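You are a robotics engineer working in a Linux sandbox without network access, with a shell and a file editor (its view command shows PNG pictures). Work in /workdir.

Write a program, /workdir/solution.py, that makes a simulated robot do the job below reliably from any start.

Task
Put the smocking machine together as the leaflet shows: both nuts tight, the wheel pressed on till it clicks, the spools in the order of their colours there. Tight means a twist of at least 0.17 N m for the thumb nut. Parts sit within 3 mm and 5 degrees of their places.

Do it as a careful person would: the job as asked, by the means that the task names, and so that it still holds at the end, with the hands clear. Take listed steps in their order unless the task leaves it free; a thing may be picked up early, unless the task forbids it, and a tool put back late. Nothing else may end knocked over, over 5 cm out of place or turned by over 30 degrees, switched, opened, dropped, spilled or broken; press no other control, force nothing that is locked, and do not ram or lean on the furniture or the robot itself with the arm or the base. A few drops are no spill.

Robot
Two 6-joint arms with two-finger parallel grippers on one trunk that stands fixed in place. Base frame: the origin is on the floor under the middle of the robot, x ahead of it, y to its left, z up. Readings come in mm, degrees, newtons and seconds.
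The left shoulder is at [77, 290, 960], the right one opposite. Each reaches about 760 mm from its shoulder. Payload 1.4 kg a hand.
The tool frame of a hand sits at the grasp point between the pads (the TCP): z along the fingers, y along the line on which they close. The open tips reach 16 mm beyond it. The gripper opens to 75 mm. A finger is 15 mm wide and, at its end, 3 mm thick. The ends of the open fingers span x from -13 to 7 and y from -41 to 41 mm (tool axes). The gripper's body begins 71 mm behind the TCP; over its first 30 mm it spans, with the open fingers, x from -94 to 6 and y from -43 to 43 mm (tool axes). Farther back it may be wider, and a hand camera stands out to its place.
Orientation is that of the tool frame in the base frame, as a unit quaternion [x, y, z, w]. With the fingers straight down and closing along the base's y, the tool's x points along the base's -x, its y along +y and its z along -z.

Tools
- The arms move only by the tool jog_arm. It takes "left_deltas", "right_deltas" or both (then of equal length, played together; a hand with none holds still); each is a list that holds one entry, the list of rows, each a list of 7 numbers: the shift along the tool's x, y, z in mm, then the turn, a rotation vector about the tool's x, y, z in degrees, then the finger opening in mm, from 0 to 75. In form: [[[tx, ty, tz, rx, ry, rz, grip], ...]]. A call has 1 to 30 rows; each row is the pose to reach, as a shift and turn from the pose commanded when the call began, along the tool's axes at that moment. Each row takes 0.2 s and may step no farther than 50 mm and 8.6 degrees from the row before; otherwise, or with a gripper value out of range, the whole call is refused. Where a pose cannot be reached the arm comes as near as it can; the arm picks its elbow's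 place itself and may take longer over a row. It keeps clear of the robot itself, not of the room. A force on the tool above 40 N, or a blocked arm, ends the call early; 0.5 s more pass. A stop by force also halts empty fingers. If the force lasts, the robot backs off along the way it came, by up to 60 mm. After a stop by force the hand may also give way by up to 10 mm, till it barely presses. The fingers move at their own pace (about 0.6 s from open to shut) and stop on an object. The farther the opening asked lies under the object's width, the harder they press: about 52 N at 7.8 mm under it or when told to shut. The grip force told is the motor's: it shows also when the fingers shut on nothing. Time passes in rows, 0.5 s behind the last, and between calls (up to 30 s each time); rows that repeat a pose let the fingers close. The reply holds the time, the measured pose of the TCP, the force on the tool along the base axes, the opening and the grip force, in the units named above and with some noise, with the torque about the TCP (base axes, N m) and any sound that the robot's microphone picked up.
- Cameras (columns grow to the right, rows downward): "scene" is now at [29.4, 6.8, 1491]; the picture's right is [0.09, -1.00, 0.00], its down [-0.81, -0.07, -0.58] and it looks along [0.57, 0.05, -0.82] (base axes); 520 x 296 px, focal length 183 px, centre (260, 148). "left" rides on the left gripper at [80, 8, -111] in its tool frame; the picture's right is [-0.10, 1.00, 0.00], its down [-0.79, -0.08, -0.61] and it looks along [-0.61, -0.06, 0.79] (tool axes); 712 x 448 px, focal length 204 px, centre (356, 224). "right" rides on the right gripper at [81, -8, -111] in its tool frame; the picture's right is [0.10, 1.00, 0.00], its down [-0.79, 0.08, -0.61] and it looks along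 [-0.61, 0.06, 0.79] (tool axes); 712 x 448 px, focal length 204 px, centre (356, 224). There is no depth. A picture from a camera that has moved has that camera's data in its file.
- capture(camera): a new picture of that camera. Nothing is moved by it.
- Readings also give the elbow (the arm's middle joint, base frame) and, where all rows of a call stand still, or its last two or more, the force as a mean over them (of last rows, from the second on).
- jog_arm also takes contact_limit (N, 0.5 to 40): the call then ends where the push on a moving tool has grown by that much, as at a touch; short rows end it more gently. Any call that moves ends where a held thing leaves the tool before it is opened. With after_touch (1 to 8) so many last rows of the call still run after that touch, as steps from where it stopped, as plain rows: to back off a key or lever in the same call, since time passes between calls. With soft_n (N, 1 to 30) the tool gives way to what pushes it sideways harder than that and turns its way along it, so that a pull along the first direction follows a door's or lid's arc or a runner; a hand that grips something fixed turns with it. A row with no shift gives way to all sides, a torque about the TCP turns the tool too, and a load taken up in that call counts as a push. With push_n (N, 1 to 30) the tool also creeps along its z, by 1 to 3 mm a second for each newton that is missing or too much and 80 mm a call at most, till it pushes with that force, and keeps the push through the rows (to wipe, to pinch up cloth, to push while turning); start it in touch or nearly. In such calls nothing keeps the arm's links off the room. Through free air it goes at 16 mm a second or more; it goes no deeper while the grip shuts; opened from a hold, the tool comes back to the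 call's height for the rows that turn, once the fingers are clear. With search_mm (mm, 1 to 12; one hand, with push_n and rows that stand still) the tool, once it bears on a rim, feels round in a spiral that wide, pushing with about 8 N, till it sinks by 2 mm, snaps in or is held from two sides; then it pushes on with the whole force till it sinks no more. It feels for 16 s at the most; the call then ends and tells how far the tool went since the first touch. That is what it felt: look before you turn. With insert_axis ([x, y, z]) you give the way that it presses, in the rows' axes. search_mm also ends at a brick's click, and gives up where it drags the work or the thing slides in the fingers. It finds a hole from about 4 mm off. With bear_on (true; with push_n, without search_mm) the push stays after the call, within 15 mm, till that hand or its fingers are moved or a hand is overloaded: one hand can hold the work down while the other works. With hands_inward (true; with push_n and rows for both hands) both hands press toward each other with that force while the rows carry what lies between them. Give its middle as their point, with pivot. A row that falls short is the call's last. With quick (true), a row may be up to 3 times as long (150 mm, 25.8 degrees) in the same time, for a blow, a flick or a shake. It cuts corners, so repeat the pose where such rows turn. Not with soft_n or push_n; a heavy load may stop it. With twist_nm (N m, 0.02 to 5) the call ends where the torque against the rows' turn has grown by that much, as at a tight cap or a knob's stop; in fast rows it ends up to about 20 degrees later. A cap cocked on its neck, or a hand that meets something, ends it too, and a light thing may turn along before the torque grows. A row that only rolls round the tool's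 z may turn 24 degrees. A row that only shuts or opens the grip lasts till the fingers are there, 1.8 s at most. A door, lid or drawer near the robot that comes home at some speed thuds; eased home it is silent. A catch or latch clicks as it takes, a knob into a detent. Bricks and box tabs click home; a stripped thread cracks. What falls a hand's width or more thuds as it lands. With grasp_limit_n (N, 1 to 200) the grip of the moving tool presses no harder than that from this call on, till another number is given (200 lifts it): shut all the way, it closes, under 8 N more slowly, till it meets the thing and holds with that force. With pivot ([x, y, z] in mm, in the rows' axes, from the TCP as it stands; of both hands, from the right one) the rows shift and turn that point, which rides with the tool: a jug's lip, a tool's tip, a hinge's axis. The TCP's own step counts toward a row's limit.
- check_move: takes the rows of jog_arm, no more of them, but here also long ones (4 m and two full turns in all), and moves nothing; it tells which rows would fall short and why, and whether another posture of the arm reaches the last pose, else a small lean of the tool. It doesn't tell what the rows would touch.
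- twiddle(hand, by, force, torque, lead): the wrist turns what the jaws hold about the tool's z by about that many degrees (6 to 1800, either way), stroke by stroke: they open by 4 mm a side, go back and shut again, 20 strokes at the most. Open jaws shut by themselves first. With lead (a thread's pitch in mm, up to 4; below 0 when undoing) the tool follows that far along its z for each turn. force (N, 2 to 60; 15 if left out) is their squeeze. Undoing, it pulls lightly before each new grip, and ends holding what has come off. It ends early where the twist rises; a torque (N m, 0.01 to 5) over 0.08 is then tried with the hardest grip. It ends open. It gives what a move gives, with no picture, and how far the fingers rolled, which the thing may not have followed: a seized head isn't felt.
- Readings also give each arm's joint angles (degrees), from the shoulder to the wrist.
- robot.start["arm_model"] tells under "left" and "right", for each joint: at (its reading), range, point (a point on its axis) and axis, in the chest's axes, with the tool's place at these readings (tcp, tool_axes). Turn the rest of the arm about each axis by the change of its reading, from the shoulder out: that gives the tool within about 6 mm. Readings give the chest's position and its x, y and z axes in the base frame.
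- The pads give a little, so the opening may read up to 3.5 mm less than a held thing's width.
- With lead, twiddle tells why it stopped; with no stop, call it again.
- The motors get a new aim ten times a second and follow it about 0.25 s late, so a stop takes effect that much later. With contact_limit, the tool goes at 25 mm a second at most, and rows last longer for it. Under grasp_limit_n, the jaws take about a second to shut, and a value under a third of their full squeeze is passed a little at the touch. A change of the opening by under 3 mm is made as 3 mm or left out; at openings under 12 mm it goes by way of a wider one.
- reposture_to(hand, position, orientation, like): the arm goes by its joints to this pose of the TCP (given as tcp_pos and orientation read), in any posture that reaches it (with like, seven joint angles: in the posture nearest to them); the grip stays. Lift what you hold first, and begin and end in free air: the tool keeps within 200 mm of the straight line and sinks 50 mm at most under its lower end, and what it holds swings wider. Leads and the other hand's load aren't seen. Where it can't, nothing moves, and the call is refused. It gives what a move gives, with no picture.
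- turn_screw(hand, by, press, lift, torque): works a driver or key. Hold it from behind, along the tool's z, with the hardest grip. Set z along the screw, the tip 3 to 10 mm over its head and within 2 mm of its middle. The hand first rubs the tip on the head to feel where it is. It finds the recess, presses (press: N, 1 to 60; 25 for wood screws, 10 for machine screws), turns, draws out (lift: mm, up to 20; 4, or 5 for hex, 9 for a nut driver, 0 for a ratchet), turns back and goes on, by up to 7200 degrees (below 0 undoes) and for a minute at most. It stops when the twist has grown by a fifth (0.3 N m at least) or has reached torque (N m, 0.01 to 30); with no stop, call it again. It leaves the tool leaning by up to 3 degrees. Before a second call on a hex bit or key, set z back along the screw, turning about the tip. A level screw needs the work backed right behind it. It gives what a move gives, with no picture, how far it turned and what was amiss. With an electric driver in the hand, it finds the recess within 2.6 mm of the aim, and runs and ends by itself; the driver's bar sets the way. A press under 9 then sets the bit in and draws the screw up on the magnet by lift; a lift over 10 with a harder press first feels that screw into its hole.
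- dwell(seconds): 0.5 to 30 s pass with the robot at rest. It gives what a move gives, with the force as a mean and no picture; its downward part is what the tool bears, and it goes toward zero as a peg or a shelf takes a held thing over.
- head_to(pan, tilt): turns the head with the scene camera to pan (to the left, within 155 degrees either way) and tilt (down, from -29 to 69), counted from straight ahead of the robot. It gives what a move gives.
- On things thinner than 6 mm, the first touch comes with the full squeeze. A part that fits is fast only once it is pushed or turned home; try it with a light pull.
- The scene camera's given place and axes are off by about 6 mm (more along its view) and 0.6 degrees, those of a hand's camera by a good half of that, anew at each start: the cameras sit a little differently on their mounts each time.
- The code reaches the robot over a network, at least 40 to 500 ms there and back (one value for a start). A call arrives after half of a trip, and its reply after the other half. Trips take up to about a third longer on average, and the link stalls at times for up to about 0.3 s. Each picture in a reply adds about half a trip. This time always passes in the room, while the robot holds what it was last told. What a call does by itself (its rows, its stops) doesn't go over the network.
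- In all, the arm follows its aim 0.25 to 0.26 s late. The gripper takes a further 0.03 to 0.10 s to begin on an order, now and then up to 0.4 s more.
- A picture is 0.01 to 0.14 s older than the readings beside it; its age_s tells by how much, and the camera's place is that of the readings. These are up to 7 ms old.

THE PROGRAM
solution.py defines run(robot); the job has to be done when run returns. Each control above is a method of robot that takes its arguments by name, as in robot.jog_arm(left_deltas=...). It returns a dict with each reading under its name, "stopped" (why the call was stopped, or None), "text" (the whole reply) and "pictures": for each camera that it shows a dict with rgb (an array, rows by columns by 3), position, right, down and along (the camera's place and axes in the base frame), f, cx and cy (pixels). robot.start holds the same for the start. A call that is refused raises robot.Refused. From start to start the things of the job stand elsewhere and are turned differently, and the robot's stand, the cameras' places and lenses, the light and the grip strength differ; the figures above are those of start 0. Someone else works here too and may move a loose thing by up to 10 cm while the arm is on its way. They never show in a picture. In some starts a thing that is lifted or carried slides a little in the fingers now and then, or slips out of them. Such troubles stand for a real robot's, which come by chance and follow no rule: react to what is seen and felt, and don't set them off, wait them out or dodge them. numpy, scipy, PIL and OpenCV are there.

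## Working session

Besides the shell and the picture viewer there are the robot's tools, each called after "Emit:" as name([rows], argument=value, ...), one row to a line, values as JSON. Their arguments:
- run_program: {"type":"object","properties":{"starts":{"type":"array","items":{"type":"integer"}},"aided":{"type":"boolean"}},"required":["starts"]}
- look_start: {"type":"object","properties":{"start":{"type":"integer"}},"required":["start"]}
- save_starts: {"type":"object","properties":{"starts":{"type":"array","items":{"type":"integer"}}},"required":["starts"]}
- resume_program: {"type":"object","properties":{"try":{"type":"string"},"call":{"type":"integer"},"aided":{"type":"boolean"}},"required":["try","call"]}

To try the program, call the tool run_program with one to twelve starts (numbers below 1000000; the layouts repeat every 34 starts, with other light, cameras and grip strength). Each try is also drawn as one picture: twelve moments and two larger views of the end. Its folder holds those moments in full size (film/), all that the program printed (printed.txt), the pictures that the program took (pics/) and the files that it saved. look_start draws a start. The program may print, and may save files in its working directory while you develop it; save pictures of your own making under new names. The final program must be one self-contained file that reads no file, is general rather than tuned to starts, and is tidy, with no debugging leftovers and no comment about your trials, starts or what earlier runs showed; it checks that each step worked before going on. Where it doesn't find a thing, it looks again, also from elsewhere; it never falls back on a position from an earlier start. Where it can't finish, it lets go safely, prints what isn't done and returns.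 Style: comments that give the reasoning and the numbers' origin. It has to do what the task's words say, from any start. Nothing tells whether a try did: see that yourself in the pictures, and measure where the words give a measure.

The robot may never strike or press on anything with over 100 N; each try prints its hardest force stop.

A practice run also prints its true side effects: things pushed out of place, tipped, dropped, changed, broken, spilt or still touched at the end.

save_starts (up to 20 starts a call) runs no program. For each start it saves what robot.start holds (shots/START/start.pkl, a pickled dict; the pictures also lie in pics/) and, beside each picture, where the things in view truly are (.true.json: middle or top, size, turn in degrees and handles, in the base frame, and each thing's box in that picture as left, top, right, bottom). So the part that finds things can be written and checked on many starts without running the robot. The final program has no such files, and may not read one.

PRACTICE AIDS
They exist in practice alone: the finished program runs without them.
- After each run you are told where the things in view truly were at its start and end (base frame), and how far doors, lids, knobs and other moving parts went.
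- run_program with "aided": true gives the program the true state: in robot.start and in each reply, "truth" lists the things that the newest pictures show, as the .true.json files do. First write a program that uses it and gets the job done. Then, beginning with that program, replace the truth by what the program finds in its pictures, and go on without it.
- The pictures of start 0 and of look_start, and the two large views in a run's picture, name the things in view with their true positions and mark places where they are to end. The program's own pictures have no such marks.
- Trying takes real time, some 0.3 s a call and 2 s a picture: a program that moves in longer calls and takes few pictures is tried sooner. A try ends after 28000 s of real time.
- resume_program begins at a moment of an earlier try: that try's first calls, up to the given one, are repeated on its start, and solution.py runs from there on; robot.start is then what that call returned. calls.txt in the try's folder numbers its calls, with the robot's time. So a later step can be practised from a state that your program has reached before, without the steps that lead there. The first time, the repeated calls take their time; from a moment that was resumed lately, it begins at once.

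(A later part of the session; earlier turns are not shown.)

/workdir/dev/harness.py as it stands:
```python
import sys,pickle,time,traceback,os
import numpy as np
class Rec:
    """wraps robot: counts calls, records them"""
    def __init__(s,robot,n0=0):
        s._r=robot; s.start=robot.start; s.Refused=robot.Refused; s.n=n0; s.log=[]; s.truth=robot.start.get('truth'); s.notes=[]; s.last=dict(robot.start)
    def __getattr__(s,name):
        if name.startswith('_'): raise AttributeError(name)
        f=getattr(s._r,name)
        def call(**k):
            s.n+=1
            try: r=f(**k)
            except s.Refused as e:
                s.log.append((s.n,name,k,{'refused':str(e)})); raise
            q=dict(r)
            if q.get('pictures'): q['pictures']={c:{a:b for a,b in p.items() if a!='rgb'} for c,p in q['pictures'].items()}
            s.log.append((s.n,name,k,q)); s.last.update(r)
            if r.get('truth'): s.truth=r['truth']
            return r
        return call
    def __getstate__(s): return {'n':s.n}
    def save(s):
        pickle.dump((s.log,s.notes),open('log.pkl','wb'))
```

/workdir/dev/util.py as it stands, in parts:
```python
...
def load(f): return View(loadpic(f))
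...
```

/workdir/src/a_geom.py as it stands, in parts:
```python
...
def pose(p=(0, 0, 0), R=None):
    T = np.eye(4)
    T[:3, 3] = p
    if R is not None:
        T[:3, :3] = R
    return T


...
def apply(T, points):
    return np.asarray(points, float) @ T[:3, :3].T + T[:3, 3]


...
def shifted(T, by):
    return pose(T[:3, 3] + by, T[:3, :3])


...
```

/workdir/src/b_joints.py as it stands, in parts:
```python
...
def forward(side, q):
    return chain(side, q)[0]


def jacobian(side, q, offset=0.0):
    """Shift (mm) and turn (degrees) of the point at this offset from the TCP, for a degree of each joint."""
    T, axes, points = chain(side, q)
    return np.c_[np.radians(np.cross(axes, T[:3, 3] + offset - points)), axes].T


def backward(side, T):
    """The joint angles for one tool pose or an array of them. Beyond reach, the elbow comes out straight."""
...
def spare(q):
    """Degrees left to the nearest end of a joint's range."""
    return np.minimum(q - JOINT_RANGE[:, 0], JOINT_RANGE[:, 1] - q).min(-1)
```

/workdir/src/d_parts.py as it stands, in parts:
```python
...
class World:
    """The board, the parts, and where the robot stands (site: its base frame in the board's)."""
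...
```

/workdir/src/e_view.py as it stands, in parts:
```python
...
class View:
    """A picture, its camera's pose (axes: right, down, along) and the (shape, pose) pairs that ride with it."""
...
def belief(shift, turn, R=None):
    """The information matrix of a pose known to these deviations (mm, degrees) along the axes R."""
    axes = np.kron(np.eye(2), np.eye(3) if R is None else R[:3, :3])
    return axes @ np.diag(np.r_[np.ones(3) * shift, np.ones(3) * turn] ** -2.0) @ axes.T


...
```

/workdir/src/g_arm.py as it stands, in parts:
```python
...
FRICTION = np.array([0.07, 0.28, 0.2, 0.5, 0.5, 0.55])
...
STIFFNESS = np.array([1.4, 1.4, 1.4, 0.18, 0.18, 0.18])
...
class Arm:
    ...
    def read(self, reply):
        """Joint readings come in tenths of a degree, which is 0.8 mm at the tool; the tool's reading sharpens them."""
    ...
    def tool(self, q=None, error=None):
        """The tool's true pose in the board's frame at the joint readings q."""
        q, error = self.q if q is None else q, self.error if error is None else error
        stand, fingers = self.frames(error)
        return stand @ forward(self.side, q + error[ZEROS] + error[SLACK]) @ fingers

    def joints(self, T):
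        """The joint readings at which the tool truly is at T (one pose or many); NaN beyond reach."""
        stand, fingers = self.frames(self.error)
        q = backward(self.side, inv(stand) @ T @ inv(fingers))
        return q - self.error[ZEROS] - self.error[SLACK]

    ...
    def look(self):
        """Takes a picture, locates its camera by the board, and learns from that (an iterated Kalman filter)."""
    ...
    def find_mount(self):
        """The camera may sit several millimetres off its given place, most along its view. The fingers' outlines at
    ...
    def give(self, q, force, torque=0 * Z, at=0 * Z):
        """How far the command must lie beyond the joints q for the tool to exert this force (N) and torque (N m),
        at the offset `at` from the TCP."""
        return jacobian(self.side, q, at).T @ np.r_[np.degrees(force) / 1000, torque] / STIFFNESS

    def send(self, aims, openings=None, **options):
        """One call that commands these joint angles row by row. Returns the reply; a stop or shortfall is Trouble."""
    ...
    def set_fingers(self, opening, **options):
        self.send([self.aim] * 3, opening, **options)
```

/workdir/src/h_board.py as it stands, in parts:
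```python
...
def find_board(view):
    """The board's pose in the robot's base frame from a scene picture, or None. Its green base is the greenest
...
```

```bash
cd /workdir && export OMP_NUM_THREADS=1 && head -24 runs/009_start7/printed.txt && cat > dev/lag.py <<'EOF'
import sys; sys.path[:0]=['/workdir/src','/workdir/dev']
import pickle
from g_arm import *
np.set_printoptions(precision=2,suppress=True,linewidth=190)
def readq(reply,name):
    side=1 if name=='left' else -1
    q = np.delete(np.array(reply[name + "_joint angles"], float), 2)
    told = pose(reply[name + "_tcp_pos"], Rotation.from_quat(reply[name + "_orientation"]).as_matrix())
    J, W = jacobian(side, q), belief(0.1, 0.07)
    return q + np.linalg.solve(J.T @ W @ J + np.eye(6) / 0.04 ** 2, J.T @ W @ gap(told, forward(side, q)))
def series(run,start,name):
    side=1 if name=='left' else -1
    log=pickle.load(open(run+'/log.pkl','rb'))[0]
    s=pickle.load(open('/workdir/shots/%d/start.pkl'%start,'rb'))
    q=readq(s,name); C=forward(side,q); out=[(0,q,q,[q],s)]
    for n,f,k,r in log:
        if f=='jog_arm' and name+'_deltas' in k:
            rows=np.array(k[name+'_deltas'][0]); Cs=[C@pose(w[:3],rot(w[3:6])) for w in rows]; C=Cs[-1]
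            out.append((n,backward(side,C),readq(r,name),backward(side,np.array(Cs)),r))
        if f=='dwell': out.append((n,backward(side,C),readq(r,name),[backward(side,C)],r))
    return out
if __name__=='__main__':
    o=series(sys.argv[1],int(sys.argv[2]),sys.argv[3])
    for a,b in zip(o,o[1:]): print(b[0],len(b[3]),'daim',b[1]-a[1],'dq',b[2]-a[2],'lag',b[1]-b[2])
EOF
python dev/lag.py runs/009_start7 7 left
```

```text
board [448.41 -98.66   0.05] [-0.    0.   -0.09] 0.84
mount left 0.88 [ 5.61 -3.15 -6.24  0.3  -0.18 -0.33]
look left 0.83 1794 [-16.94  -0.19  -8.28  -0.24  -3.93  -3.56]
[  0.13   0.01   0.07  -3.01   1.34  -3.06 -24.2   -0.44  -3.25   0.14  -0.59  -0.52   0.07  -0.04   0.12  -0.06  -0.06   0.03  -0.04  -0.02  -0.     0.03  -0.04  -0.04]
after go [-0.09  2.81 -0.97 -0.08 -0.01 -0.14]
look left 0.77 2466 [-1.02  0.54 -1.39  0.32  0.22  0.24]
  seen [-1.32  4.28 -2.94  0.22  0.2   0.09]
  slid [-0.64 -0.95  0.93  0.14  0.02  0.19]
look left 0.78 2482 [ 0.46  0.32 -0.45 -0.01 -0.   -0.02]
  seen [-0.21 -0.69  0.52  0.14  0.01  0.18]
  slid [-0.26 -0.97 -1.14 -0.1  -0.07  0.17]
look left 0.77 2485 [ 0.4  -0.33 -1.13  0.04 -0.1   0.  ]
  seen [ 0.25 -1.18 -2.05 -0.07 -0.17  0.17]
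after go [-2.41 -0.87  0.82  0.14  0.55  0.12]
look left 0.84 2020 [ 0.12 -0.7   0.35  0.1  -0.16 -0.46]
  seen [-2.8  -1.98  1.22  0.24  0.4  -0.31]
  slid [ 1.01 -0.81 -0.68 -0.02 -0.37 -0.13]
look left 0.83 1995 [-0.86 -0.15 -0.21  0.03  0.08  0.1 ]
  seen [ 0.3  -0.8  -1.02  0.02 -0.27 -0.05]
  slid [ 1.45  0.27  2.12 -0.   -0.18  0.04]
look left 0.84 2013 [-0.06 -0.22  0.3   0.09 -0.11 -0.02]
  seen [ 1.52  0.16  2.37  0.07 -0.27  0.02]
after go [ 1.82  0.89  2.   -0.21 -0.56  0.18]
look left 0.82 2686 [-1.07 -0.19 -0.17  0.13 -0.16 -0.04]
1 6 daim [ 14.38   8.75   3.87 -12.71  -0.89  14.28] dq [ 14.47   8.54   3.92 -12.11  -0.49  13.79] lag [-0.09  0.21 -0.04 -0.6  -0.4   0.49]
4 16 daim [ 55.8   14.37  -4.4  -15.37   2.46  30.7 ] dq [ 55.8   14.51  -4.52 -15.5    1.79  30.82] lag [-0.08  0.08  0.07 -0.47  0.26  0.37]
5 3 daim [0. 0. 0. 0. 0. 0.] dq [ 0.01  0.16 -0.2   0.01  0.02  0.07] lag [-0.09 -0.09  0.27 -0.47  0.25  0.3 ]
7 3 daim [0. 0. 0. 0. 0. 0.] dq [-0.08 -0.01  0.03 -0.17 -0.02  0.01] lag [-0.   -0.08  0.24 -0.3   0.27  0.29]
9 3 daim [0. 0. 0. 0. 0. 0.] dq [-0.09  0.03  0.   -0.   -0.02  0.01] lag [ 0.09 -0.11  0.24 -0.3   0.29  0.28]
11 3 daim [0. 0. 0. 0. 0. 0.] dq [ 0.15 -0.09  0.37 -0.24  0.03  0.07] lag [-0.06 -0.02 -0.13 -0.07  0.26  0.21]
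13 7 daim [  4.19  28.36 -44.    15.8    0.31  12.68] dq [  3.96  27.65 -42.9   14.52   0.21  12.11] lag [ 0.17  0.69 -1.23  1.22  0.35  0.78]
15 3 daim [ 0.24  1.02 -2.59  1.28  0.    0.16] dq [ 0.37  1.27 -3.18  1.9   0.15  0.53] lag [ 0.04  0.44 -0.64  0.6   0.2   0.42]
17 3 daim [-0.11 -0.87  1.11 -1.52 -0.97 -0.99] dq [-0.03 -0.35  1.   -0.97 -0.16 -0.01] lag [-0.04 -0.08 -0.53  0.04 -0.61 -0.57]
19 11 daim [ -6.26 -10.42  24.   -23.66  -8.24 -35.01] dq [ -6.33 -10.    23.11 -22.71  -8.42 -35.08] lag [ 0.03 -0.5   0.37 -0.92 -0.44 -0.5 ]
21 3 daim [-0.36 -0.13  0.61 -0.93  1.04 -0.05] dq [-0.23 -0.06  0.71 -1.4   0.32 -0.22] lag [-0.1  -0.57  0.27 -0.45  0.28 -0.33]
23 3 daim [-0.12  0.04 -0.61  1.45 -0.91  0.  ] dq [-0.18 -0.05 -0.65  0.87 -0.13 -0.09] lag [-0.04 -0.48  0.31  0.14 -0.51 -0.24]
25 21 daim [ -8.99   6.81 -15.41  28.46   5.34  60.84] dq [ -9.03   5.92 -14.68  28.02   4.63  60.08] lag [-0.    0.42 -0.42  0.58  0.2   0.51]
27 3 daim [ 0.23  0.8  -0.89  0.74 -1.25 -1.17] dq [ 0.19  0.72 -0.72  0.67 -0.52 -0.19] lag [ 0.04  0.5  -0.58  0.65 -0.53 -0.46]
29 3 daim [ 0.17  0.15 -0.3   0.37  0.88  1.09] dq [ 0.09  0.41 -0.76  0.64  0.1   0.12] lag [ 0.12  0.25 -0.13  0.38  0.25  0.51]
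31 17 daim [ 14.23  -2.76  13.03 -41.56   6.09 -37.79] dq [ 14.17  -2.19  12.86 -40.38   5.89 -36.61] lag [ 0.17 -0.33  0.05 -0.8   0.45 -0.66]
33 3 daim [ 0.1  -0.45  0.37 -0.19  0.28 -0.14] dq [ 0.16 -0.39  0.5  -0.75  0.28 -0.4 ] lag [ 0.1  -0.39 -0.08 -0.24  0.45 -0.4 ]
35 3 daim [-0.14 -0.   -0.59  0.84 -0.    1.01] dq [-0.14 -0.04 -0.59  0.21  0.12  0.08] lag [ 0.11 -0.35 -0.08  0.39  0.33  0.53]
```

```bash
cd /workdir && cat > solution.py <<'EOF'
import sys; sys.path[:0]=['/workdir/src','/workdir/dev']
from h_board import *
from harness import Rec
np.set_printoptions(precision=2,suppress=True,linewidth=170)
def P(p,az,t): return pose(p,rot(Z,az)@rot(Y,-t)@DOWN)
def go(a,q,n=22):
    t=np.arange(1,n+1)/n; t=t*t*(3-2*t)
    a.send([a.aim+(q-a.aim)*k for k in t])
def run(robot):
    r=Rec(robot)
    try: main(r)
    finally: r.save()
def main(r):
    a=Arm(r,'left'); b=Arm(r,'right')
    go(b,backward(-1,P((330,-400,950),0,0)))
    q=backward(1,P((450,100,900),-20,15))
    go(a,q)
    for k in range(6): r.dwell(seconds=0.5)
    r.dwell(seconds=5)
    for s in [1]*8+[-1]*16+[1]*10:
        a.send([a.aim+s*FRICTION*0.35]*3)
    for rep in range(3):
        go(a,q+np.array([1,-1,1,-1,1,1])*3*(-1)**rep,4); r.dwell(seconds=0.5); go(a,q,6); r.dwell(seconds=0.5)
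        amp=np.linspace(1.6,0.4,12)*(-1)**np.arange(12)
        a.send([q+FRICTION*k for k in np.repeat(amp,2)]+[q]*3); r.dwell(seconds=0.5)
    for o in (50,25,75,70,75):
        a.set_fingers(o); r.dwell(seconds=0.5)
EOF
```

```text
(no output)
```

Emit:
run_program(starts=[7])

```text
start 7: the program ran to its end; ended at 134 s after 71 calls; force stops 0; side effects: none; picture: runs/010_start7/film.png
truly, at the start (base frame, mm): slotted cheek middle [510.0, 185.0, 793.0], turned -90.0 degrees; bearing block middle [389.0, 179.0, 756.0], turned -164.0 degrees; top strap middle [255.0, 134.0, 744.0], turned -17.0 degrees; slotted cheek middle [510.0, 115.0, 793.0], turned -90.0 degrees; bearing block middle [510.0, 270.0, 756.0], turned 30.0 degrees; top strap middle [373.0, 61.0, 753.0], turned -20.0 degrees; drive roller middle [460.0, -360.0, 767.0], turned 180.0 degrees; top roller middle [530.0, -350.0, 767.0], turned 180.0 degrees; gathering spool middle [510.0, 34.0, 764.0], turned 101.0 degrees; gathering spool middle [384.0, 280.0, 764.0], turned 41.0 degrees; gathering spool middle [330.0, 50.0, 764.0], turned -90.0 degrees; gathering spool middle [306.0, 203.0, 764.0], turned -90.0 degrees; gathering spool middle [410.0, 222.0, 764.0], turned -76.0 degrees; thumb nut middle [360.0, -255.0, 756.0], turned -135.0 degrees; thumb nut middle [313.0, -181.0, 756.0], turned -173.0 degrees; hand wheel middle [336.0, -420.0, 773.0], turned 180.0 degrees
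truly, at the end (base frame, mm): slotted cheek middle [510.0, 185.0, 793.0], turned -90.0 degrees; bearing block middle [389.0, 179.0, 756.0], turned -164.0 degrees; top strap middle [255.0, 134.0, 744.0], turned -17.0 degrees; slotted cheek middle [510.0, 115.0, 793.0], turned -90.0 degrees; bearing block middle [510.0, 270.0, 756.0], turned 30.0 degrees; top strap middle [373.0, 61.0, 753.0], turned -20.0 degrees; drive roller middle [460.0, -360.0, 767.0], turned 180.0 degrees; top roller middle [530.0, -350.0, 767.0], turned 180.0 degrees; gathering spool middle [510.0, 34.0, 764.0], turned 101.0 degrees; gathering spool middle [384.0, 280.0, 764.0], turned 41.0 degrees; gathering spool middle [330.0, 50.0, 764.0], turned -90.0 degrees; gathering spool middle [306.0, 203.0, 764.0], turned -90.0 degrees; gathering spool middle [410.0, 222.0, 764.0], turned -76.0 degrees; thumb nut middle [360.0, -255.0, 756.0], turned -135.0 degrees; thumb nut middle [313.0, -181.0, 756.0], turned -173.0 degrees; hand wheel middle [336.0, -420.0, 773.0], turned 180.0 degrees
```

```bash
cd /workdir && export OMP_NUM_THREADS=1 && python dev/lag.py runs/010_start7 7 left
```

```text
2 22 daim [ 59.14  29.94 -16.1  -28.79   1.46  38.32] dq [ 59.08  29.56 -15.88 -28.33   1.11  37.79] lag [ 0.06  0.37 -0.22 -0.46  0.35  0.53]
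3 1 daim [0. 0. 0. 0. 0. 0.] dq [ 0.01 -0.01  0.02 -0.09  0.    0.03] lag [ 0.05  0.38 -0.24 -0.37  0.34  0.5 ]
4 1 daim [0. 0. 0. 0. 0. 0.] dq [-0.    0.01  0.   -0.    0.01  0.07] lag [ 0.05  0.37 -0.24 -0.36  0.34  0.43]
5 1 daim [0. 0. 0. 0. 0. 0.] dq [ 0.01  0.   -0.   -0.   -0.    0.  ] lag [ 0.04  0.37 -0.24 -0.36  0.34  0.42]
6 1 daim [0. 0. 0. 0. 0. 0.] dq [-0.    0.01 -0.01 -0.01  0.   -0.  ] lag [ 0.05  0.36 -0.23 -0.35  0.34  0.43]
7 1 daim [0. 0. 0. 0. 0. 0.] dq [ 0.    0.01  0.   -0.    0.    0.  ] lag [ 0.05  0.35 -0.23 -0.35  0.34  0.43]
8 1 daim [0. 0. 0. 0. 0. 0.] dq [0. 0. 0. 0. 0. 0.] lag [ 0.05  0.35 -0.23 -0.35  0.34  0.43]
9 1 daim [0. 0. 0. 0. 0. 0.] dq [ 0.01  0.05 -0.02  0.   -0.    0.  ] lag [ 0.04  0.3  -0.21 -0.35  0.34  0.42]
10 3 daim [0.02 0.1  0.07 0.18 0.17 0.19] dq [ 0.08  0.29 -0.18 -0.02  0.18 -0.01] lag [-0.02  0.12  0.04 -0.15  0.33  0.63]
11 3 daim [0.02 0.1  0.07 0.17 0.17 0.19] dq [0.04 0.   0.02 0.01 0.31 0.42] lag [-0.03  0.21  0.09  0.01  0.2   0.4 ]
12 3 daim [0.02 0.1  0.07 0.18 0.17 0.19] dq [ 0.01  0.2   0.15 -0.04  0.    0.  ] lag [-0.02  0.12  0.02  0.23  0.37  0.59]
13 3 daim [0.02 0.1  0.07 0.18 0.17 0.19] dq [-0.04  0.08 -0.04  0.07  0.07  0.38] lag [0.05 0.13 0.13 0.33 0.48 0.4 ]
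14 3 daim [0.02 0.1  0.07 0.17 0.17 0.19] dq [ 0.07 -0.03  0.38 -0.01  0.44 -0.  ] lag [ 0.    0.26 -0.19  0.52  0.22  0.59]
15 3 daim [0.02 0.1  0.07 0.18 0.17 0.19] dq [-0.02  0.02  0.03  0.04  0.11  0.41] lag [ 0.04  0.34 -0.15  0.65  0.28  0.37]
16 3 daim [0.02 0.1  0.07 0.17 0.17 0.19] dq [ 0.08  0.39 -0.06  0.58  0.18  0.02] lag [-0.01  0.05 -0.01  0.25  0.28  0.55]
17 3 daim [0.02 0.1  0.07 0.18 0.17 0.19] dq [-0.05 -0.02  0.22  0.04  0.01  0.45] lag [ 0.06  0.18 -0.17  0.39  0.44  0.28]
18 3 daim [-0.02 -0.1  -0.07 -0.18 -0.17 -0.19] dq [ 0.09  0.   -0.09  0.01  0.11 -0.09] lag [-0.05  0.08 -0.15  0.2   0.15  0.18]
19 3 daim [-0.02 -0.1  -0.07 -0.17 -0.17 -0.19] dq [-0.05  0.05 -0.34  0.06 -0.12  0.02] lag [-0.03 -0.07  0.13 -0.03  0.1  -0.04]
20 3 daim [-0.02 -0.1  -0.07 -0.18 -0.17 -0.19] dq [ 0.01 -0.06  0.05 -0.06 -0.    0.  ] lag [-0.06 -0.11  0.   -0.15 -0.07 -0.23]
21 3 daim [-0.02 -0.1  -0.07 -0.17 -0.17 -0.19] dq [-0.13 -0.13  0.37 -0.2  -0.1  -0.  ] lag [ 0.05 -0.07 -0.44 -0.12 -0.14 -0.42]
22 3 daim [-0.02 -0.1  -0.07 -0.18 -0.17 -0.19] dq [ 0.06  0.12 -0.89  0.11  0.    0.  ] lag [-0.04 -0.29  0.38 -0.4  -0.32 -0.62]
23 3 daim [-0.02 -0.1  -0.07 -0.18 -0.18 -0.19] dq [ 0.04 -0.29  0.49 -0.42 -0.08 -0.4 ] lag [-0.1  -0.1  -0.18 -0.16 -0.41 -0.41]
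24 3 daim [-0.02 -0.1  -0.07 -0.17 -0.17 -0.19] dq [-0.1  -0.05 -0.12 -0.01 -0.04  0.01] lag [-0.02 -0.15 -0.13 -0.32 -0.55 -0.61]
25 3 daim [-0.02 -0.1  -0.07 -0.17 -0.17 -0.19] dq [-0.    0.01 -0.18  0.02 -0.15 -0.42] lag [-0.04 -0.26 -0.02 -0.52 -0.57 -0.38]
26 3 daim [-0.02 -0.1  -0.07 -0.18 -0.18 -0.19] dq [-0.09  0.01 -0.31 -0.01 -0.43 -0.01] lag [ 0.03 -0.36  0.23 -0.68 -0.32 -0.56]
27 3 daim [-0.02 -0.1  -0.07 -0.18 -0.17 -0.19] dq [ 0.04 -0.18  0.09 -0.42 -0.02 -0.38] lag [-0.04 -0.28  0.07 -0.44 -0.47 -0.37]
28 3 daim [-0.02 -0.1  -0.07 -0.17 -0.17 -0.19] dq [-0.17 -0.02 -0.19  0.03 -0.55 -0.  ] lag [ 0.1  -0.36  0.19 -0.64 -0.1  -0.56]
29 3 daim [-0.02 -0.1  -0.07 -0.18 -0.18 -0.19] dq [ 0.01 -0.2   0.2  -0.5  -0.01 -0.49] lag [ 0.07 -0.26 -0.08 -0.31 -0.26 -0.26]
30 3 daim [-0.02 -0.1  -0.07 -0.17 -0.17 -0.19] dq [ 0.04 -0.09  0.02 -0.21 -0.01  0.01] lag [ 0.01 -0.27 -0.17 -0.28 -0.42 -0.47]
31 3 daim [-0.02 -0.1  -0.07 -0.17 -0.17 -0.19] dq [-0.03 -0.08 -0.17 -0.08 -0.19 -0.32] lag [ 0.01 -0.29 -0.07 -0.38 -0.41 -0.34]
32 3 daim [-0.02 -0.1  -0.07 -0.18 -0.17 -0.19] dq [-0.01 -0.02 -0.13 -0.01 -0.07 -0.  ] lag [-0.   -0.37 -0.01 -0.55 -0.51 -0.53]
33 3 daim [-0.02 -0.1  -0.07 -0.17 -0.17 -0.19] dq [-0.07 -0.46  0.59 -0.69 -0.43 -0.39] lag [ 0.04 -0.01 -0.67 -0.03 -0.26 -0.33]
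34 3 daim [0.02 0.1  0.07 0.17 0.17 0.19] dq [ 0.16  0.01 -0.02 -0.03  0.1   0.01] lag [-0.09  0.08 -0.58  0.18 -0.19 -0.14]
35 3 daim [0.02 0.1  0.07 0.18 0.17 0.19] dq [-0.03  0.02 -0.18  0.   -0.04 -0.  ] lag [-0.03  0.15 -0.33  0.35  0.03  0.05]
36 3 daim [0.02 0.1  0.07 0.17 0.17 0.19] dq [ 0.07  0.18 -0.31  0.32  0.12  0.01] lag [-0.08  0.07  0.06  0.2   0.08  0.23]
37 3 daim [0.02 0.1  0.07 0.17 0.17 0.19] dq [-0.12 -0.09  0.42  0.    0.01  0.  ] lag [ 0.07  0.26 -0.29  0.38  0.24  0.43]
38 3 daim [0.02 0.1  0.07 0.18 0.18 0.19] dq [ 0.01  0.17 -0.01  0.05 -0.02  0.01] lag [ 0.08  0.19 -0.22  0.5   0.44  0.61]
39 3 daim [0.02 0.1  0.07 0.17 0.17 0.19] dq [ 0.01  0.04 -0.01  0.02  0.11  0.39] lag [ 0.09  0.25 -0.13  0.65  0.5   0.42]
40 3 daim [0.02 0.1  0.07 0.18 0.17 0.19] dq [ 0.09 -0.06  0.4  -0.01  0.4   0.01] lag [ 0.03  0.41 -0.47  0.84  0.27  0.6 ]
41 3 daim [0.02 0.1  0.07 0.17 0.18 0.19] dq [ 0.04  0.35 -0.39  0.64  0.02  0.37] lag [ 0.01  0.16 -0.01  0.38  0.43  0.42]
42 3 daim [0.02 0.1  0.07 0.18 0.17 0.19] dq [-0.07  0.02  0.42  0.01 -0.02 -0.01] lag [ 0.1   0.23 -0.36  0.54  0.62  0.62]
43 3 daim [0.02 0.1  0.07 0.17 0.17 0.19] dq [ 0.11  0.26 -0.29  0.38  0.59  0.4 ] lag [ 0.02  0.07 -0.    0.33  0.21  0.41]
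44 4 daim [ 2.95 -3.2   2.86 -3.35  2.65  2.61] dq [ 2.94 -2.55  2.59 -2.4   2.51  2.41] lag [ 0.03 -0.57  0.27 -0.62  0.35  0.62]
45 1 daim [0. 0. 0. 0. 0. 0.] dq [ 0.01 -0.04  0.07 -0.1   0.11  0.1 ] lag [ 0.02 -0.53  0.2  -0.52  0.24  0.52]
46 6 daim [-3.  3. -3.  3. -3. -3.] dq [-2.9   2.27 -2.58  1.78 -2.41 -1.92] lag [-0.08  0.2  -0.22  0.7  -0.35 -0.56]
47 1 daim [0. 0. 0. 0. 0. 0.] dq [ 0.01  0.01  0.02  0.   -0.12 -0.17] lag [-0.09  0.19 -0.24  0.7  -0.24 -0.39]
48 27 daim [0. 0. 0. 0. 0. 0.] dq [-0.16  0.23  0.03  0.8  -0.18 -0.31] lag [ 0.07 -0.04 -0.28 -0.1  -0.06 -0.08]
49 1 daim [0. 0. 0. 0. 0. 0.] dq [0. 0. 0. 0. 0. 0.] lag [ 0.07 -0.04 -0.28 -0.1  -0.06 -0.08]
50 4 daim [-3.  3. -3.  3. -3. -3.] dq [-2.78  2.56 -2.68  1.99 -2.39 -2.31] lag [-0.15  0.4  -0.6   0.91 -0.67 -0.77]
51 1 daim [0. 0. 0. 0. 0. 0.] dq [-0.02  0.03 -0.13  0.1  -0.1  -0.11] lag [-0.14  0.37 -0.47  0.81 -0.57 -0.67]
52 6 daim [ 3. -3.  3. -3.  3.  3.] dq [ 2.75 -2.29  2.42 -1.68  1.89  1.83] lag [ 0.12 -0.34  0.11 -0.51  0.55  0.5 ]
53 1 daim [0. 0. 0. 0. 0. 0.] dq [-0.    0.01 -0.02 -0.04  0.06  0.1 ] lag [ 0.12 -0.35  0.13 -0.47  0.49  0.4 ]
54 27 daim [0. 0. 0. 0. 0. 0.] dq [-0.05 -0.23  0.06 -0.37  0.44  0.41] lag [ 0.17 -0.12  0.07 -0.11  0.04 -0.01]
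55 1 daim [0. 0. 0. 0. 0. 0.] dq [0. 0. 0. 0. 0. 0.] lag [ 0.17 -0.12  0.07 -0.11  0.04 -0.01]
56 4 daim [ 3. -3.  3. -3.  3.  3.] dq [ 3.11 -2.85  3.26 -2.71  2.68  2.57] lag [ 0.06 -0.26 -0.19 -0.4   0.36  0.42]
57 1 daim [0. 0. 0. 0. 0. 0.] dq [-0.02 -0.12  0.2  -0.29  0.02  0.02] lag [ 0.08 -0.14 -0.39 -0.11  0.34  0.4 ]
58 6 daim [-3.  3. -3.  3. -3. -3.] dq [-2.83  2.53 -2.87  2.21 -1.99 -1.99] lag [-0.1   0.33 -0.52  0.68 -0.67 -0.61]
59 1 daim [0. 0. 0. 0. 0. 0.] dq [-0.01  0.04 -0.07  0.1   0.   -0.03] lag [-0.09  0.29 -0.45  0.58 -0.67 -0.59]
60 27 daim [0. 0. 0. 0. 0. 0.] dq [-0.13  0.38 -0.31  0.51 -0.63 -0.71] lag [ 0.04 -0.09 -0.14  0.07 -0.04  0.12]
61 1 daim [0. 0. 0. 0. 0. 0.] dq [-0.   -0.01 -0.01 -0.    0.   -0.  ] lag [ 0.05 -0.09 -0.13  0.07 -0.04  0.13]
62 3 daim [0. 0. 0. 0. 0. 0.] dq [ 0.03  0.07 -0.35  0.05  0.01  0.01] lag [ 0.02 -0.16  0.23  0.03 -0.05  0.12]
63 1 daim [0. 0. 0. 0. 0. 0.] dq [-0.    0.02 -0.06  0.03  0.   -0.  ] lag [ 0.02 -0.18  0.28 -0.   -0.05  0.12]
64 3 daim [0. 0. 0. 0. 0. 0.] dq [ 0.04 -0.08  0.41 -0.11  0.    0.01] lag [-0.02 -0.1  -0.12  0.1  -0.05  0.11]
65 1 daim [0. 0. 0. 0. 0. 0.] dq [ 0.   -0.    0.01  0.01 -0.    0.  ] lag [-0.03 -0.1  -0.13  0.09 -0.05  0.11]
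66 3 daim [0. 0. 0. 0. 0. 0.] dq [-0.02  0.   -0.24 -0.03  0.02 -0.01] lag [-0.01 -0.1   0.11  0.12 -0.07  0.12]
67 1 daim [0. 0. 0. 0. 0. 0.] dq [ 0.   -0.01  0.01  0.01 -0.    0.  ] lag [-0.01 -0.09  0.1   0.12 -0.07  0.12]
68 3 daim [0. 0. 0. 0. 0. 0.] dq [ 0.01  0.   -0.   -0.   -0.    0.  ] lag [-0.02 -0.1   0.1   0.12 -0.07  0.11]
69 1 daim [0. 0. 0. 0. 0. 0.] dq [0. 0. 0. 0. 0. 0.] lag [-0.02 -0.1   0.1   0.12 -0.07  0.11]
70 3 daim [0. 0. 0. 0. 0. 0.] dq [-0.1   0.    0.02  0.01 -0.    0.01] lag [ 0.08 -0.1   0.09  0.11 -0.07  0.11]
71 1 daim [0. 0. 0. 0. 0. 0.] dq [0. 0. 0. 0. 0. 0.] lag [ 0.08 -0.1   0.09  0.11 -0.07  0.11]
```

```bash
cd /workdir && export OMP_NUM_THREADS=1 && cat > dev/t30.py <<'EOF'
from lag import *
o=series('/workdir/runs/010_start7',7,'left')
L=[];Tq=[];N=[]
for a,b in zip(o,o[1:]):
    r=b[4]; q=b[2]; J=jacobian(1,q)
    f=np.array(r.get('left_mean force',r['left_force'])); m=np.array(r['left_moment'])
    tau=-J.T@np.r_[np.degrees(f)/1000,m]
    L.append(b[1]-q);Tq.append(tau)
    d=gap(forward(1,b[1]),forward(1,q))
    if b[0]<36: print(b[0],'lag',b[1]-q,'tau',tau,'f',f,r['left_force'],'d',d)
L=np.array(L);Tq=np.array(Tq)
for j in range(6): print(j,np.polyfit(L[:,j],Tq[:,j],1),np.corrcoef(L[:,j],Tq[:,j])[0,1])
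print(o[12][4]['text'])
EOF
cd dev; python t30.py
```

```text
2 lag [ 0.06  0.37 -0.22 -0.46  0.35  0.53] tau [ 0.47 -0.44 -1.32 -1.1  -0.16  0.13] f [-3.2  3.  -0.3] [-3.2, 3.0, -0.3] d [ 2.45 -1.07 -1.54  0.03 -0.37  0.54]
3 lag [ 0.05  0.38 -0.24 -0.37  0.34  0.5 ] tau [ 0.16 -0.23 -1.2  -1.1  -0.05  0.11] f [-3.61  2.44  0.15] [-3.6, 3.3, -0.1] d [ 2.21 -0.88 -1.54  0.07 -0.31  0.52]
4 lag [ 0.05  0.37 -0.24 -0.36  0.34  0.43] tau [ 0.06 -0.15 -1.08 -1.04 -0.02  0.11] f [-3.37  2.1   0.38] [-2.8, 2.4, 0.0] d [ 2.22 -0.86 -1.45  0.08 -0.32  0.45]
5 lag [ 0.04  0.37 -0.24 -0.36  0.34  0.42] tau [ 0.27 -0.12 -0.99 -0.97 -0.07  0.08] f [-2.96  2.31  0.42] [-3.1, 2.3, 0.1] d [ 2.22 -0.77 -1.45  0.09 -0.31  0.45]
6 lag [ 0.05  0.36 -0.23 -0.35  0.34  0.43] tau [ 0.12 -0.06 -0.89 -0.89 -0.    0.06] f [-2.93  1.92  0.47] [-3.0, 2.0, 1.2] d [ 2.14 -0.78 -1.46  0.09 -0.3   0.45]
7 lag [ 0.05  0.35 -0.23 -0.35  0.34  0.43] tau [ 0.21 -0.05 -0.86 -0.87 -0.08  0.1 ] f [-2.68  2.08  0.52] [-4.1, 1.2, 0.5] d [ 2.15 -0.78 -1.37  0.09 -0.31  0.45]
8 lag [ 0.05  0.35 -0.23 -0.35  0.34  0.43] tau [ 0.12 -0.01 -0.76 -0.77 -0.01  0.07] f [-2.57  1.77  0.46] [-2.5, 2.0, 1.4] d [ 2.15 -0.78 -1.37  0.09 -0.31  0.45]
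9 lag [ 0.04  0.3  -0.21 -0.35  0.34  0.42] tau [ 0.1   0.02 -0.64 -0.69 -0.06  0.08] f [-2.21  1.51  0.55] [-1.6, 1.5, -0.2] d [ 2.13 -0.68 -1.13  0.08 -0.33  0.46]
10 lag [-0.02  0.12  0.04 -0.15  0.33  0.63] tau [ 0.26 -0.74 -1.98 -1.53 -0.06  0.13] f [-5.27  3.59 -0.94] [-6.9, 4.2, -1.4] d [ 0.63  0.41 -0.99  0.14 -0.09  0.71]
11 lag [-0.03  0.21  0.09  0.01  0.2   0.4 ] tau [ 0.26  0.33 -0.21 -0.42 -0.06  0.08] f [-1.19  1.42  1.08] [-1.9, 1.5, 1.4] d [-0.38  0.77 -1.99  0.22  0.23  0.47]
12 lag [-0.02  0.12  0.02  0.23  0.37  0.59] tau [ 0.24 -0.7  -2.14 -1.71 -0.04  0.08] f [-6.    3.77 -0.68] [-7.1, 4.1, -1.1] d [-0.64  1.19 -0.97  0.34  0.2   0.68]
13 lag [0.05 0.13 0.13 0.33 0.48 0.4 ] tau [-0.    0.47  0.29  0.02  0.    0.1 ] f [0.01 0.25 1.08] [0.6, -0.6, 1.1] d [-1.58  1.64 -1.63  0.59  0.34  0.46]
14 lag [ 0.    0.26 -0.19  0.52  0.22  0.59] tau [ 0.1   0.95  1.03  0.51 -0.03  0.07] f [ 1.64 -0.4   1.84] [1.5, -0.8, 2.0] d [-1.29  0.83 -1.16  0.32  0.47  0.62]
15 lag [ 0.04  0.34 -0.15  0.65  0.28  0.37] tau [ 0.1   0.77  0.77  0.33 -0.    0.03] f [ 1.14 -0.21  1.6 ] [0.0, -0.4, 1.7] d [-2.04  1.28 -1.93  0.55  0.65  0.38]
16 lag [-0.01  0.05 -0.01  0.25  0.28  0.55] tau [ 0.17 -0.76 -2.24 -1.75  0.01  0.09] f [-6.36  3.82 -0.8 ] [-5.7, 3.5, -0.8] d [-0.69  0.87 -0.37  0.26  0.17  0.6 ]
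17 lag [ 0.06  0.18 -0.17  0.39  0.44  0.28] tau [ 0.07 -0.14 -0.83 -0.72  0.02  0.07] f [-2.69  1.68  0.06] [-4.0, 2.4, -0.2] d [-0.61  0.99 -0.56  0.5   0.17  0.31]
18 lag [-0.05  0.08 -0.15  0.2   0.15  0.18] tau [ 0.13 -1.16 -2.3  -1.6  -0.    0.04] f [-5.68  3.24 -1.77] [-6.6, 3.8, -1.6] d [0.15 0.69 0.08 0.15 0.05 0.26]
19 lag [-0.03 -0.07  0.13 -0.03  0.1  -0.04] tau [ 0.07 -1.02 -2.28 -1.64 -0.01  0.03] f [-6.08  3.27 -1.52] [-7.0, 3.7, -1.7] d [-0.12  0.65 -0.08  0.11 -0.03  0.01]
20 lag [-0.06 -0.11  0.   -0.15 -0.07 -0.23] tau [ 0.13 -0.01 -0.22 -0.21 -0.06 -0.01] f [-0.68  0.61  0.1 ] [-1.3, 0.8, 0.6] d [ 0.82  0.05  0.77 -0.12 -0.2  -0.18]
21 lag [ 0.05 -0.07 -0.44 -0.12 -0.14 -0.42] tau [ 0.02 -0.19  0.71  0.8  -0.05 -0.07] f [ 3.07 -1.66 -0.95] [1.5, -2.0, -1.4] d [ 2.22 -1.63  2.56 -0.32 -0.53 -0.49]
22 lag [-0.04 -0.29  0.38 -0.4  -0.32 -0.62] tau [-0.06 -1.26 -1.75 -0.98  0.   -0.03] f [-3.67  1.59 -2.49] [-5.0, 2.5, -2.3] d [ 0.01 -0.2   0.43 -0.27 -0.18 -0.64]
23 lag [-0.1  -0.1  -0.18 -0.16 -0.41 -0.41] tau [ 0.1   0.04  0.88  0.86 -0.06 -0.07] f [ 3.21 -1.55 -0.44] [-1.1, 1.6, -2.4] d [ 1.38 -0.84  1.6  -0.46 -0.24 -0.4 ]
24 lag [-0.02 -0.15 -0.13 -0.32 -0.55 -0.61] tau [-0.03  0.13  1.24  1.15  0.01 -0.08] f [ 4.22 -2.36 -0.38] [5.6, -2.5, 0.3] d [ 1.42 -1.81  1.8  -0.6  -0.34 -0.7 ]
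25 lag [-0.04 -0.26 -0.02 -0.52 -0.57 -0.38] tau [-0.11 -1.05 -0.78 -0.2   0.04 -0.08] f [-0.5  -0.22 -2.3 ] [0.2, -0.1, -2.4] d [ 1.76 -2.08  2.11 -0.76 -0.48 -0.47]
26 lag [ 0.03 -0.36  0.23 -0.68 -0.32 -0.56] tau [-0.09 -1.07 -0.87 -0.26  0.   -0.05] f [-0.76  0.04 -2.33] [-1.2, 0.6, -1.7] d [ 1.56 -1.58  1.81 -0.51 -0.63 -0.65]
27 lag [-0.04 -0.28  0.07 -0.44 -0.47 -0.37] tau [-0.04  0.16  1.26  1.15 -0.01 -0.07] f [ 4.27 -2.41 -0.23] [3.3, -2.7, -0.8] d [ 1.23 -1.52  1.91 -0.61 -0.41 -0.45]
28 lag [ 0.1  -0.36  0.19 -0.64 -0.1  -0.56] tau [-0.29 -0.81 -0.54 -0.11  0.09 -0.07] f [-0.33 -0.7  -1.73] [0.9, -0.4, -1.2] d [ 1.58 -1.55  1.97 -0.31 -0.73 -0.67]
29 lag [ 0.07 -0.26 -0.08 -0.31 -0.26 -0.26] tau [ 0.01  0.36  1.45  1.23 -0.05 -0.1 ] f [ 4.51 -2.49  0.21] [2.8, -1.2, -0.2] d [ 1.24 -1.85  2.41 -0.45 -0.49 -0.39]
30 lag [ 0.01 -0.27 -0.17 -0.28 -0.42 -0.47] tau [-0.01 -0.09  0.42  0.45 -0.07 -0.04] f [ 1.79 -1.06 -0.4 ] [7.5, -3.9, 1.1] d [ 1.55 -1.84  2.92 -0.57 -0.51 -0.58]
31 lag [ 0.01 -0.29 -0.07 -0.38 -0.41 -0.34] tau [-0.19 -0.23  0.48  0.57  0.01 -0.01] f [ 2.24 -1.64 -0.73] [7.3, -3.9, 0.8] d [ 1.49 -1.88  2.67 -0.59 -0.52 -0.45]
32 lag [-0.   -0.37 -0.01 -0.55 -0.51 -0.53] tau [-0.04 -1.16 -0.95 -0.28 -0.01 -0.04] f [-0.8   0.19 -2.57] [-0.3, 0.0, -2.7] d [ 1.87 -2.16  3.06 -0.72 -0.66 -0.65]
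33 lag [ 0.04 -0.01 -0.67 -0.03 -0.26 -0.33] tau [-0.19 -0.13  0.98  1.03  0.02 -0.08] f [ 3.79 -2.55 -0.77] [1.2, -1.3, -1.8] d [ 2.56 -2.23  3.36 -0.45 -0.56 -0.43]
34 lag [-0.09  0.08 -0.58  0.18 -0.19 -0.14] tau [ 0.14 -0.19  0.43  0.55 -0.03 -0.  ] f [ 2.19 -0.77 -0.77] [1.5, -0.6, -1.5] d [ 1.85 -0.64  2.16 -0.27 -0.23 -0.1 ]
35 lag [-0.03  0.15 -0.33  0.35  0.03  0.05] tau [-0.15 -0.61 -1.03 -0.68  0.06  0.03] f [-2.44  0.96 -1.06] [1.7, -1.3, 0.3] d [0.09 0.29 0.29 0.09 0.15 0.09]
0 [0.3  0.01] 0.11567324378092933
1 [ 0.05 -0.12] 0.021570064367148933
2 [ 0.18 -0.13] 0.02902155605269436
3 [-0.84 -0.08] -0.3082192331612258
4 [-0.05 -0.  ] -0.268870571180177
5 [0.12 0.  ] 0.8107865058662953
clock: 30.6
left_tcp_pos: [447.8, 101.1, 897.3]
left_orientation: [0.17, 0.978, -0.02, 0.122]
left_force: [0.6, -0.6, 1.1]
left_mean force: [0.01, 0.25, 1.08]
left_moment: [-0.03, -0.02, -0.1]
left_gripper_width: 74.9
left_grip_force: 0.1
left_joint angles: [27.2, 34.6, 0.0, 77.5, 53.9, 92.1, 7.3]
left_elbow: [211.1, 222.1, 1177.1]
right_tcp_pos: [328.2, -399.6, 950.4]
right_orientation: [0.004, 1.0, -0.002, -0.004]
right_force: [1.4, -0.5, 0.0]
right_mean force: [2.17, 0.02, 0.11]
right_moment: [-0.02, 0.04, -0.05]
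right_gripper_width: 74.9
right_grip_force: 0.1
right_joint angles: [-17.6, 12.9, 0.0, 97.0, 70.6, 90.3, -17.1]
right_elbow: [135.1, -324.1, 1216.9]
left joints allow a turn about the tool's z of: [130.0, -110.0]
chest position: [0.0, -0.2, 960.1]
chest axes: [[1.0, 0.0, 0.0], [0.0, 1.0, 0.0], [0.0, 0.0, 1.0]]
head pan, tilt: [-2.7, 62.0]
```

```bash
cd /workdir && cat > solution.py <<'EOF'
import sys; sys.path[:0]=['/workdir/src','/workdir/dev']
from h_board import *
from harness import Rec
np.set_printoptions(precision=2,suppress=True,linewidth=170)
def P(p,az,t): return pose(p,rot(Z,az)@rot(Y,-t)@DOWN)
def goq(a,q,n=20):
    assert spare(q)>0,q
    t=np.arange(1,n+1)/n; t=t*t*(3-2*t)
    a.send([a.aim+(q-a.aim)*k for k in t]+[q]*2)
def go(a,T,n=20): goq(a,a.joints(T),n)
def run(robot):
    r=Rec(robot)
    try: main(r)
    finally: r.save()
def main(r):
    arms=[Arm(r,h) for h in ('left','right')]
    for a in arms: go(a,P((330,400*a.side,950),0,0))
    v=View(r.capture(camera='scene')['pictures']['scene'])
    B=find_board(v); w=World(inv(B))
    for a in arms: a.site,a.world=w.site,w
    a=arms[1]; s=a.side
    go(a,P((-110,170*s,880),-25*s,5))
    a.find_mount(); a.set_fingers(75.)
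    a.look()
    for T in (P((-60,60*s,860),-20*s,10),P((-20,100*s,840),-50*s,20),P((-30,160*s,860),20*s,0),P((0,40*s,830),-30*s,30)):
        go(a,T); a.look()
    for az,t in ((20,10),(20,40),(-30,25)):
        T=P((10,20*s,790),az,t)
        go(a,shifted(T,Z*30)); a.set_fingers(0.); go(a,T,6); a.look()
        tipz=lambda: apply(a.tool(),[[7.5,0,16],[-4,0,16]])[:,2].min()
        go(a,shifted(T,Z*(BASE+1-tipz())),5); a.look()
        q0=a.q.copy(); T0=a.tool(); print('tip',tipz(),a.force,a.moment)
        base=a.joints(shifted(T0,-Z*2.5))
        for F in (0,3,6,10,15,20,25,10,5,0):
            aim=base+a.give(q0,-Z*F,at=T0[:3,:3]@[2,0,16])
            rep=a.send([a.aim+(aim-a.aim)*k/3 for k in (1,2,3,3,3,3,3)])
            print('F',F,'lag',a.aim-a.q,'f',a.force,'m',a.moment,'gap',gap(a.tool(),T0),'tip %.2f'%tipz())
            if F in (6,25):
                e,c=a.error.copy(),a.covariance.copy(); a.look(); a.error,a.covariance=e,c
        print('unit',a.give(q0,-Z*1,at=T0[:3,:3]@[2,0,16])*STIFFNESS*10)
        go(a,shifted(T,Z*5),5)
        if t==40 or t==10:
            go(a,shifted(T0,Z*1),5)
            ax=(forward(s,a.aim)[:3,:3].T@a.tool()[:3,:3]@a.tool()[:3,:3].T@-Z)
            ax=a.tool()[:3,:3].T@-Z
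            rep=r.jog_arm(right_deltas=[[[0,0,0,0,0,0,0.]]*5],push_n=10,insert_axis=ax.tolist(),**(dict(search_mm=3)))
            a.read(rep); print(rep['text']); print('gap',gap(a.tool(),T0))
            a.aim=a.q.copy()
            a.send([a.aim]*3); print('gap',gap(a.tool(),T0),a.force)
            go(a,shifted(T,Z*10),5); print('lag',a.aim-a.q)
EOF
```

```text
(no output)
```

Emit:
run_program(starts=[7])

```text
start 7: the program crashed; ended at 76 s after 32 calls; force stops 1, the hardest at 46 N; side effects: pl base is still touched; picture: runs/011_start7/film.png
truly, at the start (base frame, mm): slotted cheek middle [510.0, 185.0, 793.0], turned -90.0 degrees; bearing block middle [389.0, 179.0, 756.0], turned -164.0 degrees; top strap middle [255.0, 134.0, 744.0], turned -17.0 degrees; slotted cheek middle [510.0, 115.0, 793.0], turned -90.0 degrees; bearing block middle [510.0, 270.0, 756.0], turned 30.0 degrees; top strap middle [373.0, 61.0, 753.0], turned -20.0 degrees; drive roller middle [460.0, -360.0, 767.0], turned 180.0 degrees; top roller middle [530.0, -350.0, 767.0], turned 180.0 degrees; gathering spool middle [510.0, 34.0, 764.0], turned 101.0 degrees; gathering spool middle [384.0, 280.0, 764.0], turned 41.0 degrees; gathering spool middle [330.0, 50.0, 764.0], turned -90.0 degrees; gathering spool middle [306.0, 203.0, 764.0], turned -90.0 degrees; gathering spool middle [410.0, 222.0, 764.0], turned -76.0 degrees; thumb nut middle [360.0, -255.0, 756.0], turned -135.0 degrees; thumb nut middle [313.0, -181.0, 756.0], turned -173.0 degrees; hand wheel middle [336.0, -420.0, 773.0], turned 180.0 degrees
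truly, at the end (base frame, mm): slotted cheek middle [510.0, 185.0, 793.0], turned -90.0 degrees; bearing block middle [389.0, 179.0, 756.0], turned -164.0 degrees; top strap middle [255.0, 134.0, 744.0], turned -17.0 degrees; slotted cheek middle [510.0, 115.0, 793.0], turned -90.0 degrees; bearing block middle [510.0, 270.0, 756.0], turned 30.0 degrees; top strap middle [373.0, 61.0, 753.0], turned -20.0 degrees; drive roller middle [460.0, -360.0, 767.0], turned 180.0 degrees; top roller middle [530.0, -350.0, 767.0], turned 180.0 degrees; gathering spool middle [510.0, 34.0, 764.0], turned 101.0 degrees; gathering spool middle [384.0, 280.0, 764.0], turned 41.0 degrees; gathering spool middle [330.0, 50.0, 764.0], turned -90.0 degrees; gathering spool middle [306.0, 203.0, 764.0], turned -90.0 degrees; gathering spool middle [410.0, 222.0, 764.0], turned -76.0 degrees; thumb nut middle [360.0, -255.0, 756.0], turned -135.0 degrees; thumb nut middle [313.0, -181.0, 756.0], turned -173.0 degrees; smocking machine base middle [460.0, -100.0, 768.0], turned -90.0 degrees
board [448.41 -98.67   0.05] [-0.    0.   -0.09] 0.84
mount right 0.88 [-4.18  1.23  2.   -0.29  0.09  0.29]
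look right 0.84 1891 [-5.37  1.73  3.24 -1.54  2.76  1.2 ]
look right 0.83 2329 [ 0.95 -1.58  0.41 -0.25 -0.03  0.13]
look right 0.84 1947 [-0.22  0.44  0.06 -0.19  0.17  0.08]
look right 0.85 2934 [ 0.   -0.27 -0.43  0.21 -0.15  0.06]
look right 0.73 2301 [-0.12 -0.67 -0.28 -0.14  0.13  0.08]
look right 0.69 2276 [ 0.05 -0.59 -0.09 -0.17  0.06  0.  ]
look right 0.69 2256 [-0.3  -0.18  0.   -0.04  0.09  0.03]
tip 766.4780764411967 [ 1.08 -0.13  2.01] [-0.01  0.09  0.08]
F 0 lag [-0.01  0.18 -0.06 -0.29  0.08  0.03] f [-6.14 -3.41  1.39] m [-0.05  0.05  0.01] gap [-0.97 -0.06 -1.41  0.01  0.15  0.04] tip 765.08
F 3 lag [-0.02  0.77  0.38 -0.04  0.22  0.07] f [-1.9  -1.35 11.07] m [-0.04  0.13  0.  ] gap [-2.08 -0.35 -4.01 -0.11  0.46  0.11] tip 762.51
F 6 lag [-0.09  1.53  0.66  0.34  0.11  0.06] f [ 1.27 -0.08 23.02] m [-0.11  0.19  0.03] gap [-3.09 -0.78 -6.01 -0.34  0.57  0.16] tip 760.53
look right 0.69 2233 [ 0.88  0.32  2.63  0.11 -0.41 -0.13]
F 10 lag [-0.01  2.1   0.78  0.83  0.24  0.02] f [ 3.56  1.39 30.68] m [-0.19  0.26  0.03] gap [ -7.11  -3.12 -12.72  -0.74   1.45   0.08] tip 753.90
Traceback (most recent call last):
  File "solution.py", line 13, in run
    try: main(r)
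         ~~~~^^^
  File "solution.py", line 36, in main
    rep=a.send([a.aim+(aim-a.aim)*k/3 for k in (1,2,3,3,3,3,3)])
  File "/workdir/src/g_arm.py", line 136, in send
    raise Trouble("the %s arm stopped: %s" % (self.name, why))
g_arm.Trouble: the right arm stopped: stopped in row 4 (right hand): the force on the tool passed its limit at 46 N (the readings are from after the stop); the commanded pose is now the measured one
```

```bash
cd /workdir && grep -v "^left\|^chest\|^head\|elbow" runs/011_start7/printed.txt
```

```text
board [448.41 -98.67   0.05] [-0.    0.   -0.09] 0.84
mount right 0.88 [-4.18  1.23  2.   -0.29  0.09  0.29]
look right 0.84 1891 [-5.37  1.73  3.24 -1.54  2.76  1.2 ]
look right 0.83 2329 [ 0.95 -1.58  0.41 -0.25 -0.03  0.13]
look right 0.84 1947 [-0.22  0.44  0.06 -0.19  0.17  0.08]
look right 0.85 2934 [ 0.   -0.27 -0.43  0.21 -0.15  0.06]
look right 0.73 2301 [-0.12 -0.67 -0.28 -0.14  0.13  0.08]
look right 0.69 2276 [ 0.05 -0.59 -0.09 -0.17  0.06  0.  ]
look right 0.69 2256 [-0.3  -0.18  0.   -0.04  0.09  0.03]
tip 766.4780764411967 [ 1.08 -0.13  2.01] [-0.01  0.09  0.08]
F 0 lag [-0.01  0.18 -0.06 -0.29  0.08  0.03] f [-6.14 -3.41  1.39] m [-0.05  0.05  0.01] gap [-0.97 -0.06 -1.41  0.01  0.15  0.04] tip 765.08
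F 3 lag [-0.02  0.77  0.38 -0.04  0.22  0.07] f [-1.9  -1.35 11.07] m [-0.04  0.13  0.  ] gap [-2.08 -0.35 -4.01 -0.11  0.46  0.11] tip 762.51
F 6 lag [-0.09  1.53  0.66  0.34  0.11  0.06] f [ 1.27 -0.08 23.02] m [-0.11  0.19  0.03] gap [-3.09 -0.78 -6.01 -0.34  0.57  0.16] tip 760.53
look right 0.69 2233 [ 0.88  0.32  2.63  0.11 -0.41 -0.13]
F 10 lag [-0.01  2.1   0.78  0.83  0.24  0.02] f [ 3.56  1.39 30.68] m [-0.19  0.26  0.03] gap [ -7.11  -3.12 -12.72  -0.74   1.45   0.08] tip 753.90
Traceback (most recent call last):
  File "solution.py", line 13, in run
    try: main(r)
         ~~~~^^^
  File "solution.py", line 36, in main
    rep=a.send([a.aim+(aim-a.aim)*k/3 for k in (1,2,3,3,3,3,3)])
  File "/workdir/src/g_arm.py", line 136, in send
    raise Trouble("the %s arm stopped: %s" % (self.name, why))
g_arm.Trouble: the right arm stopped: stopped in row 4 (right hand): the force on the tool passed its limit at 46 N (the readings are from after the stop); the commanded pose is now the measured one
```

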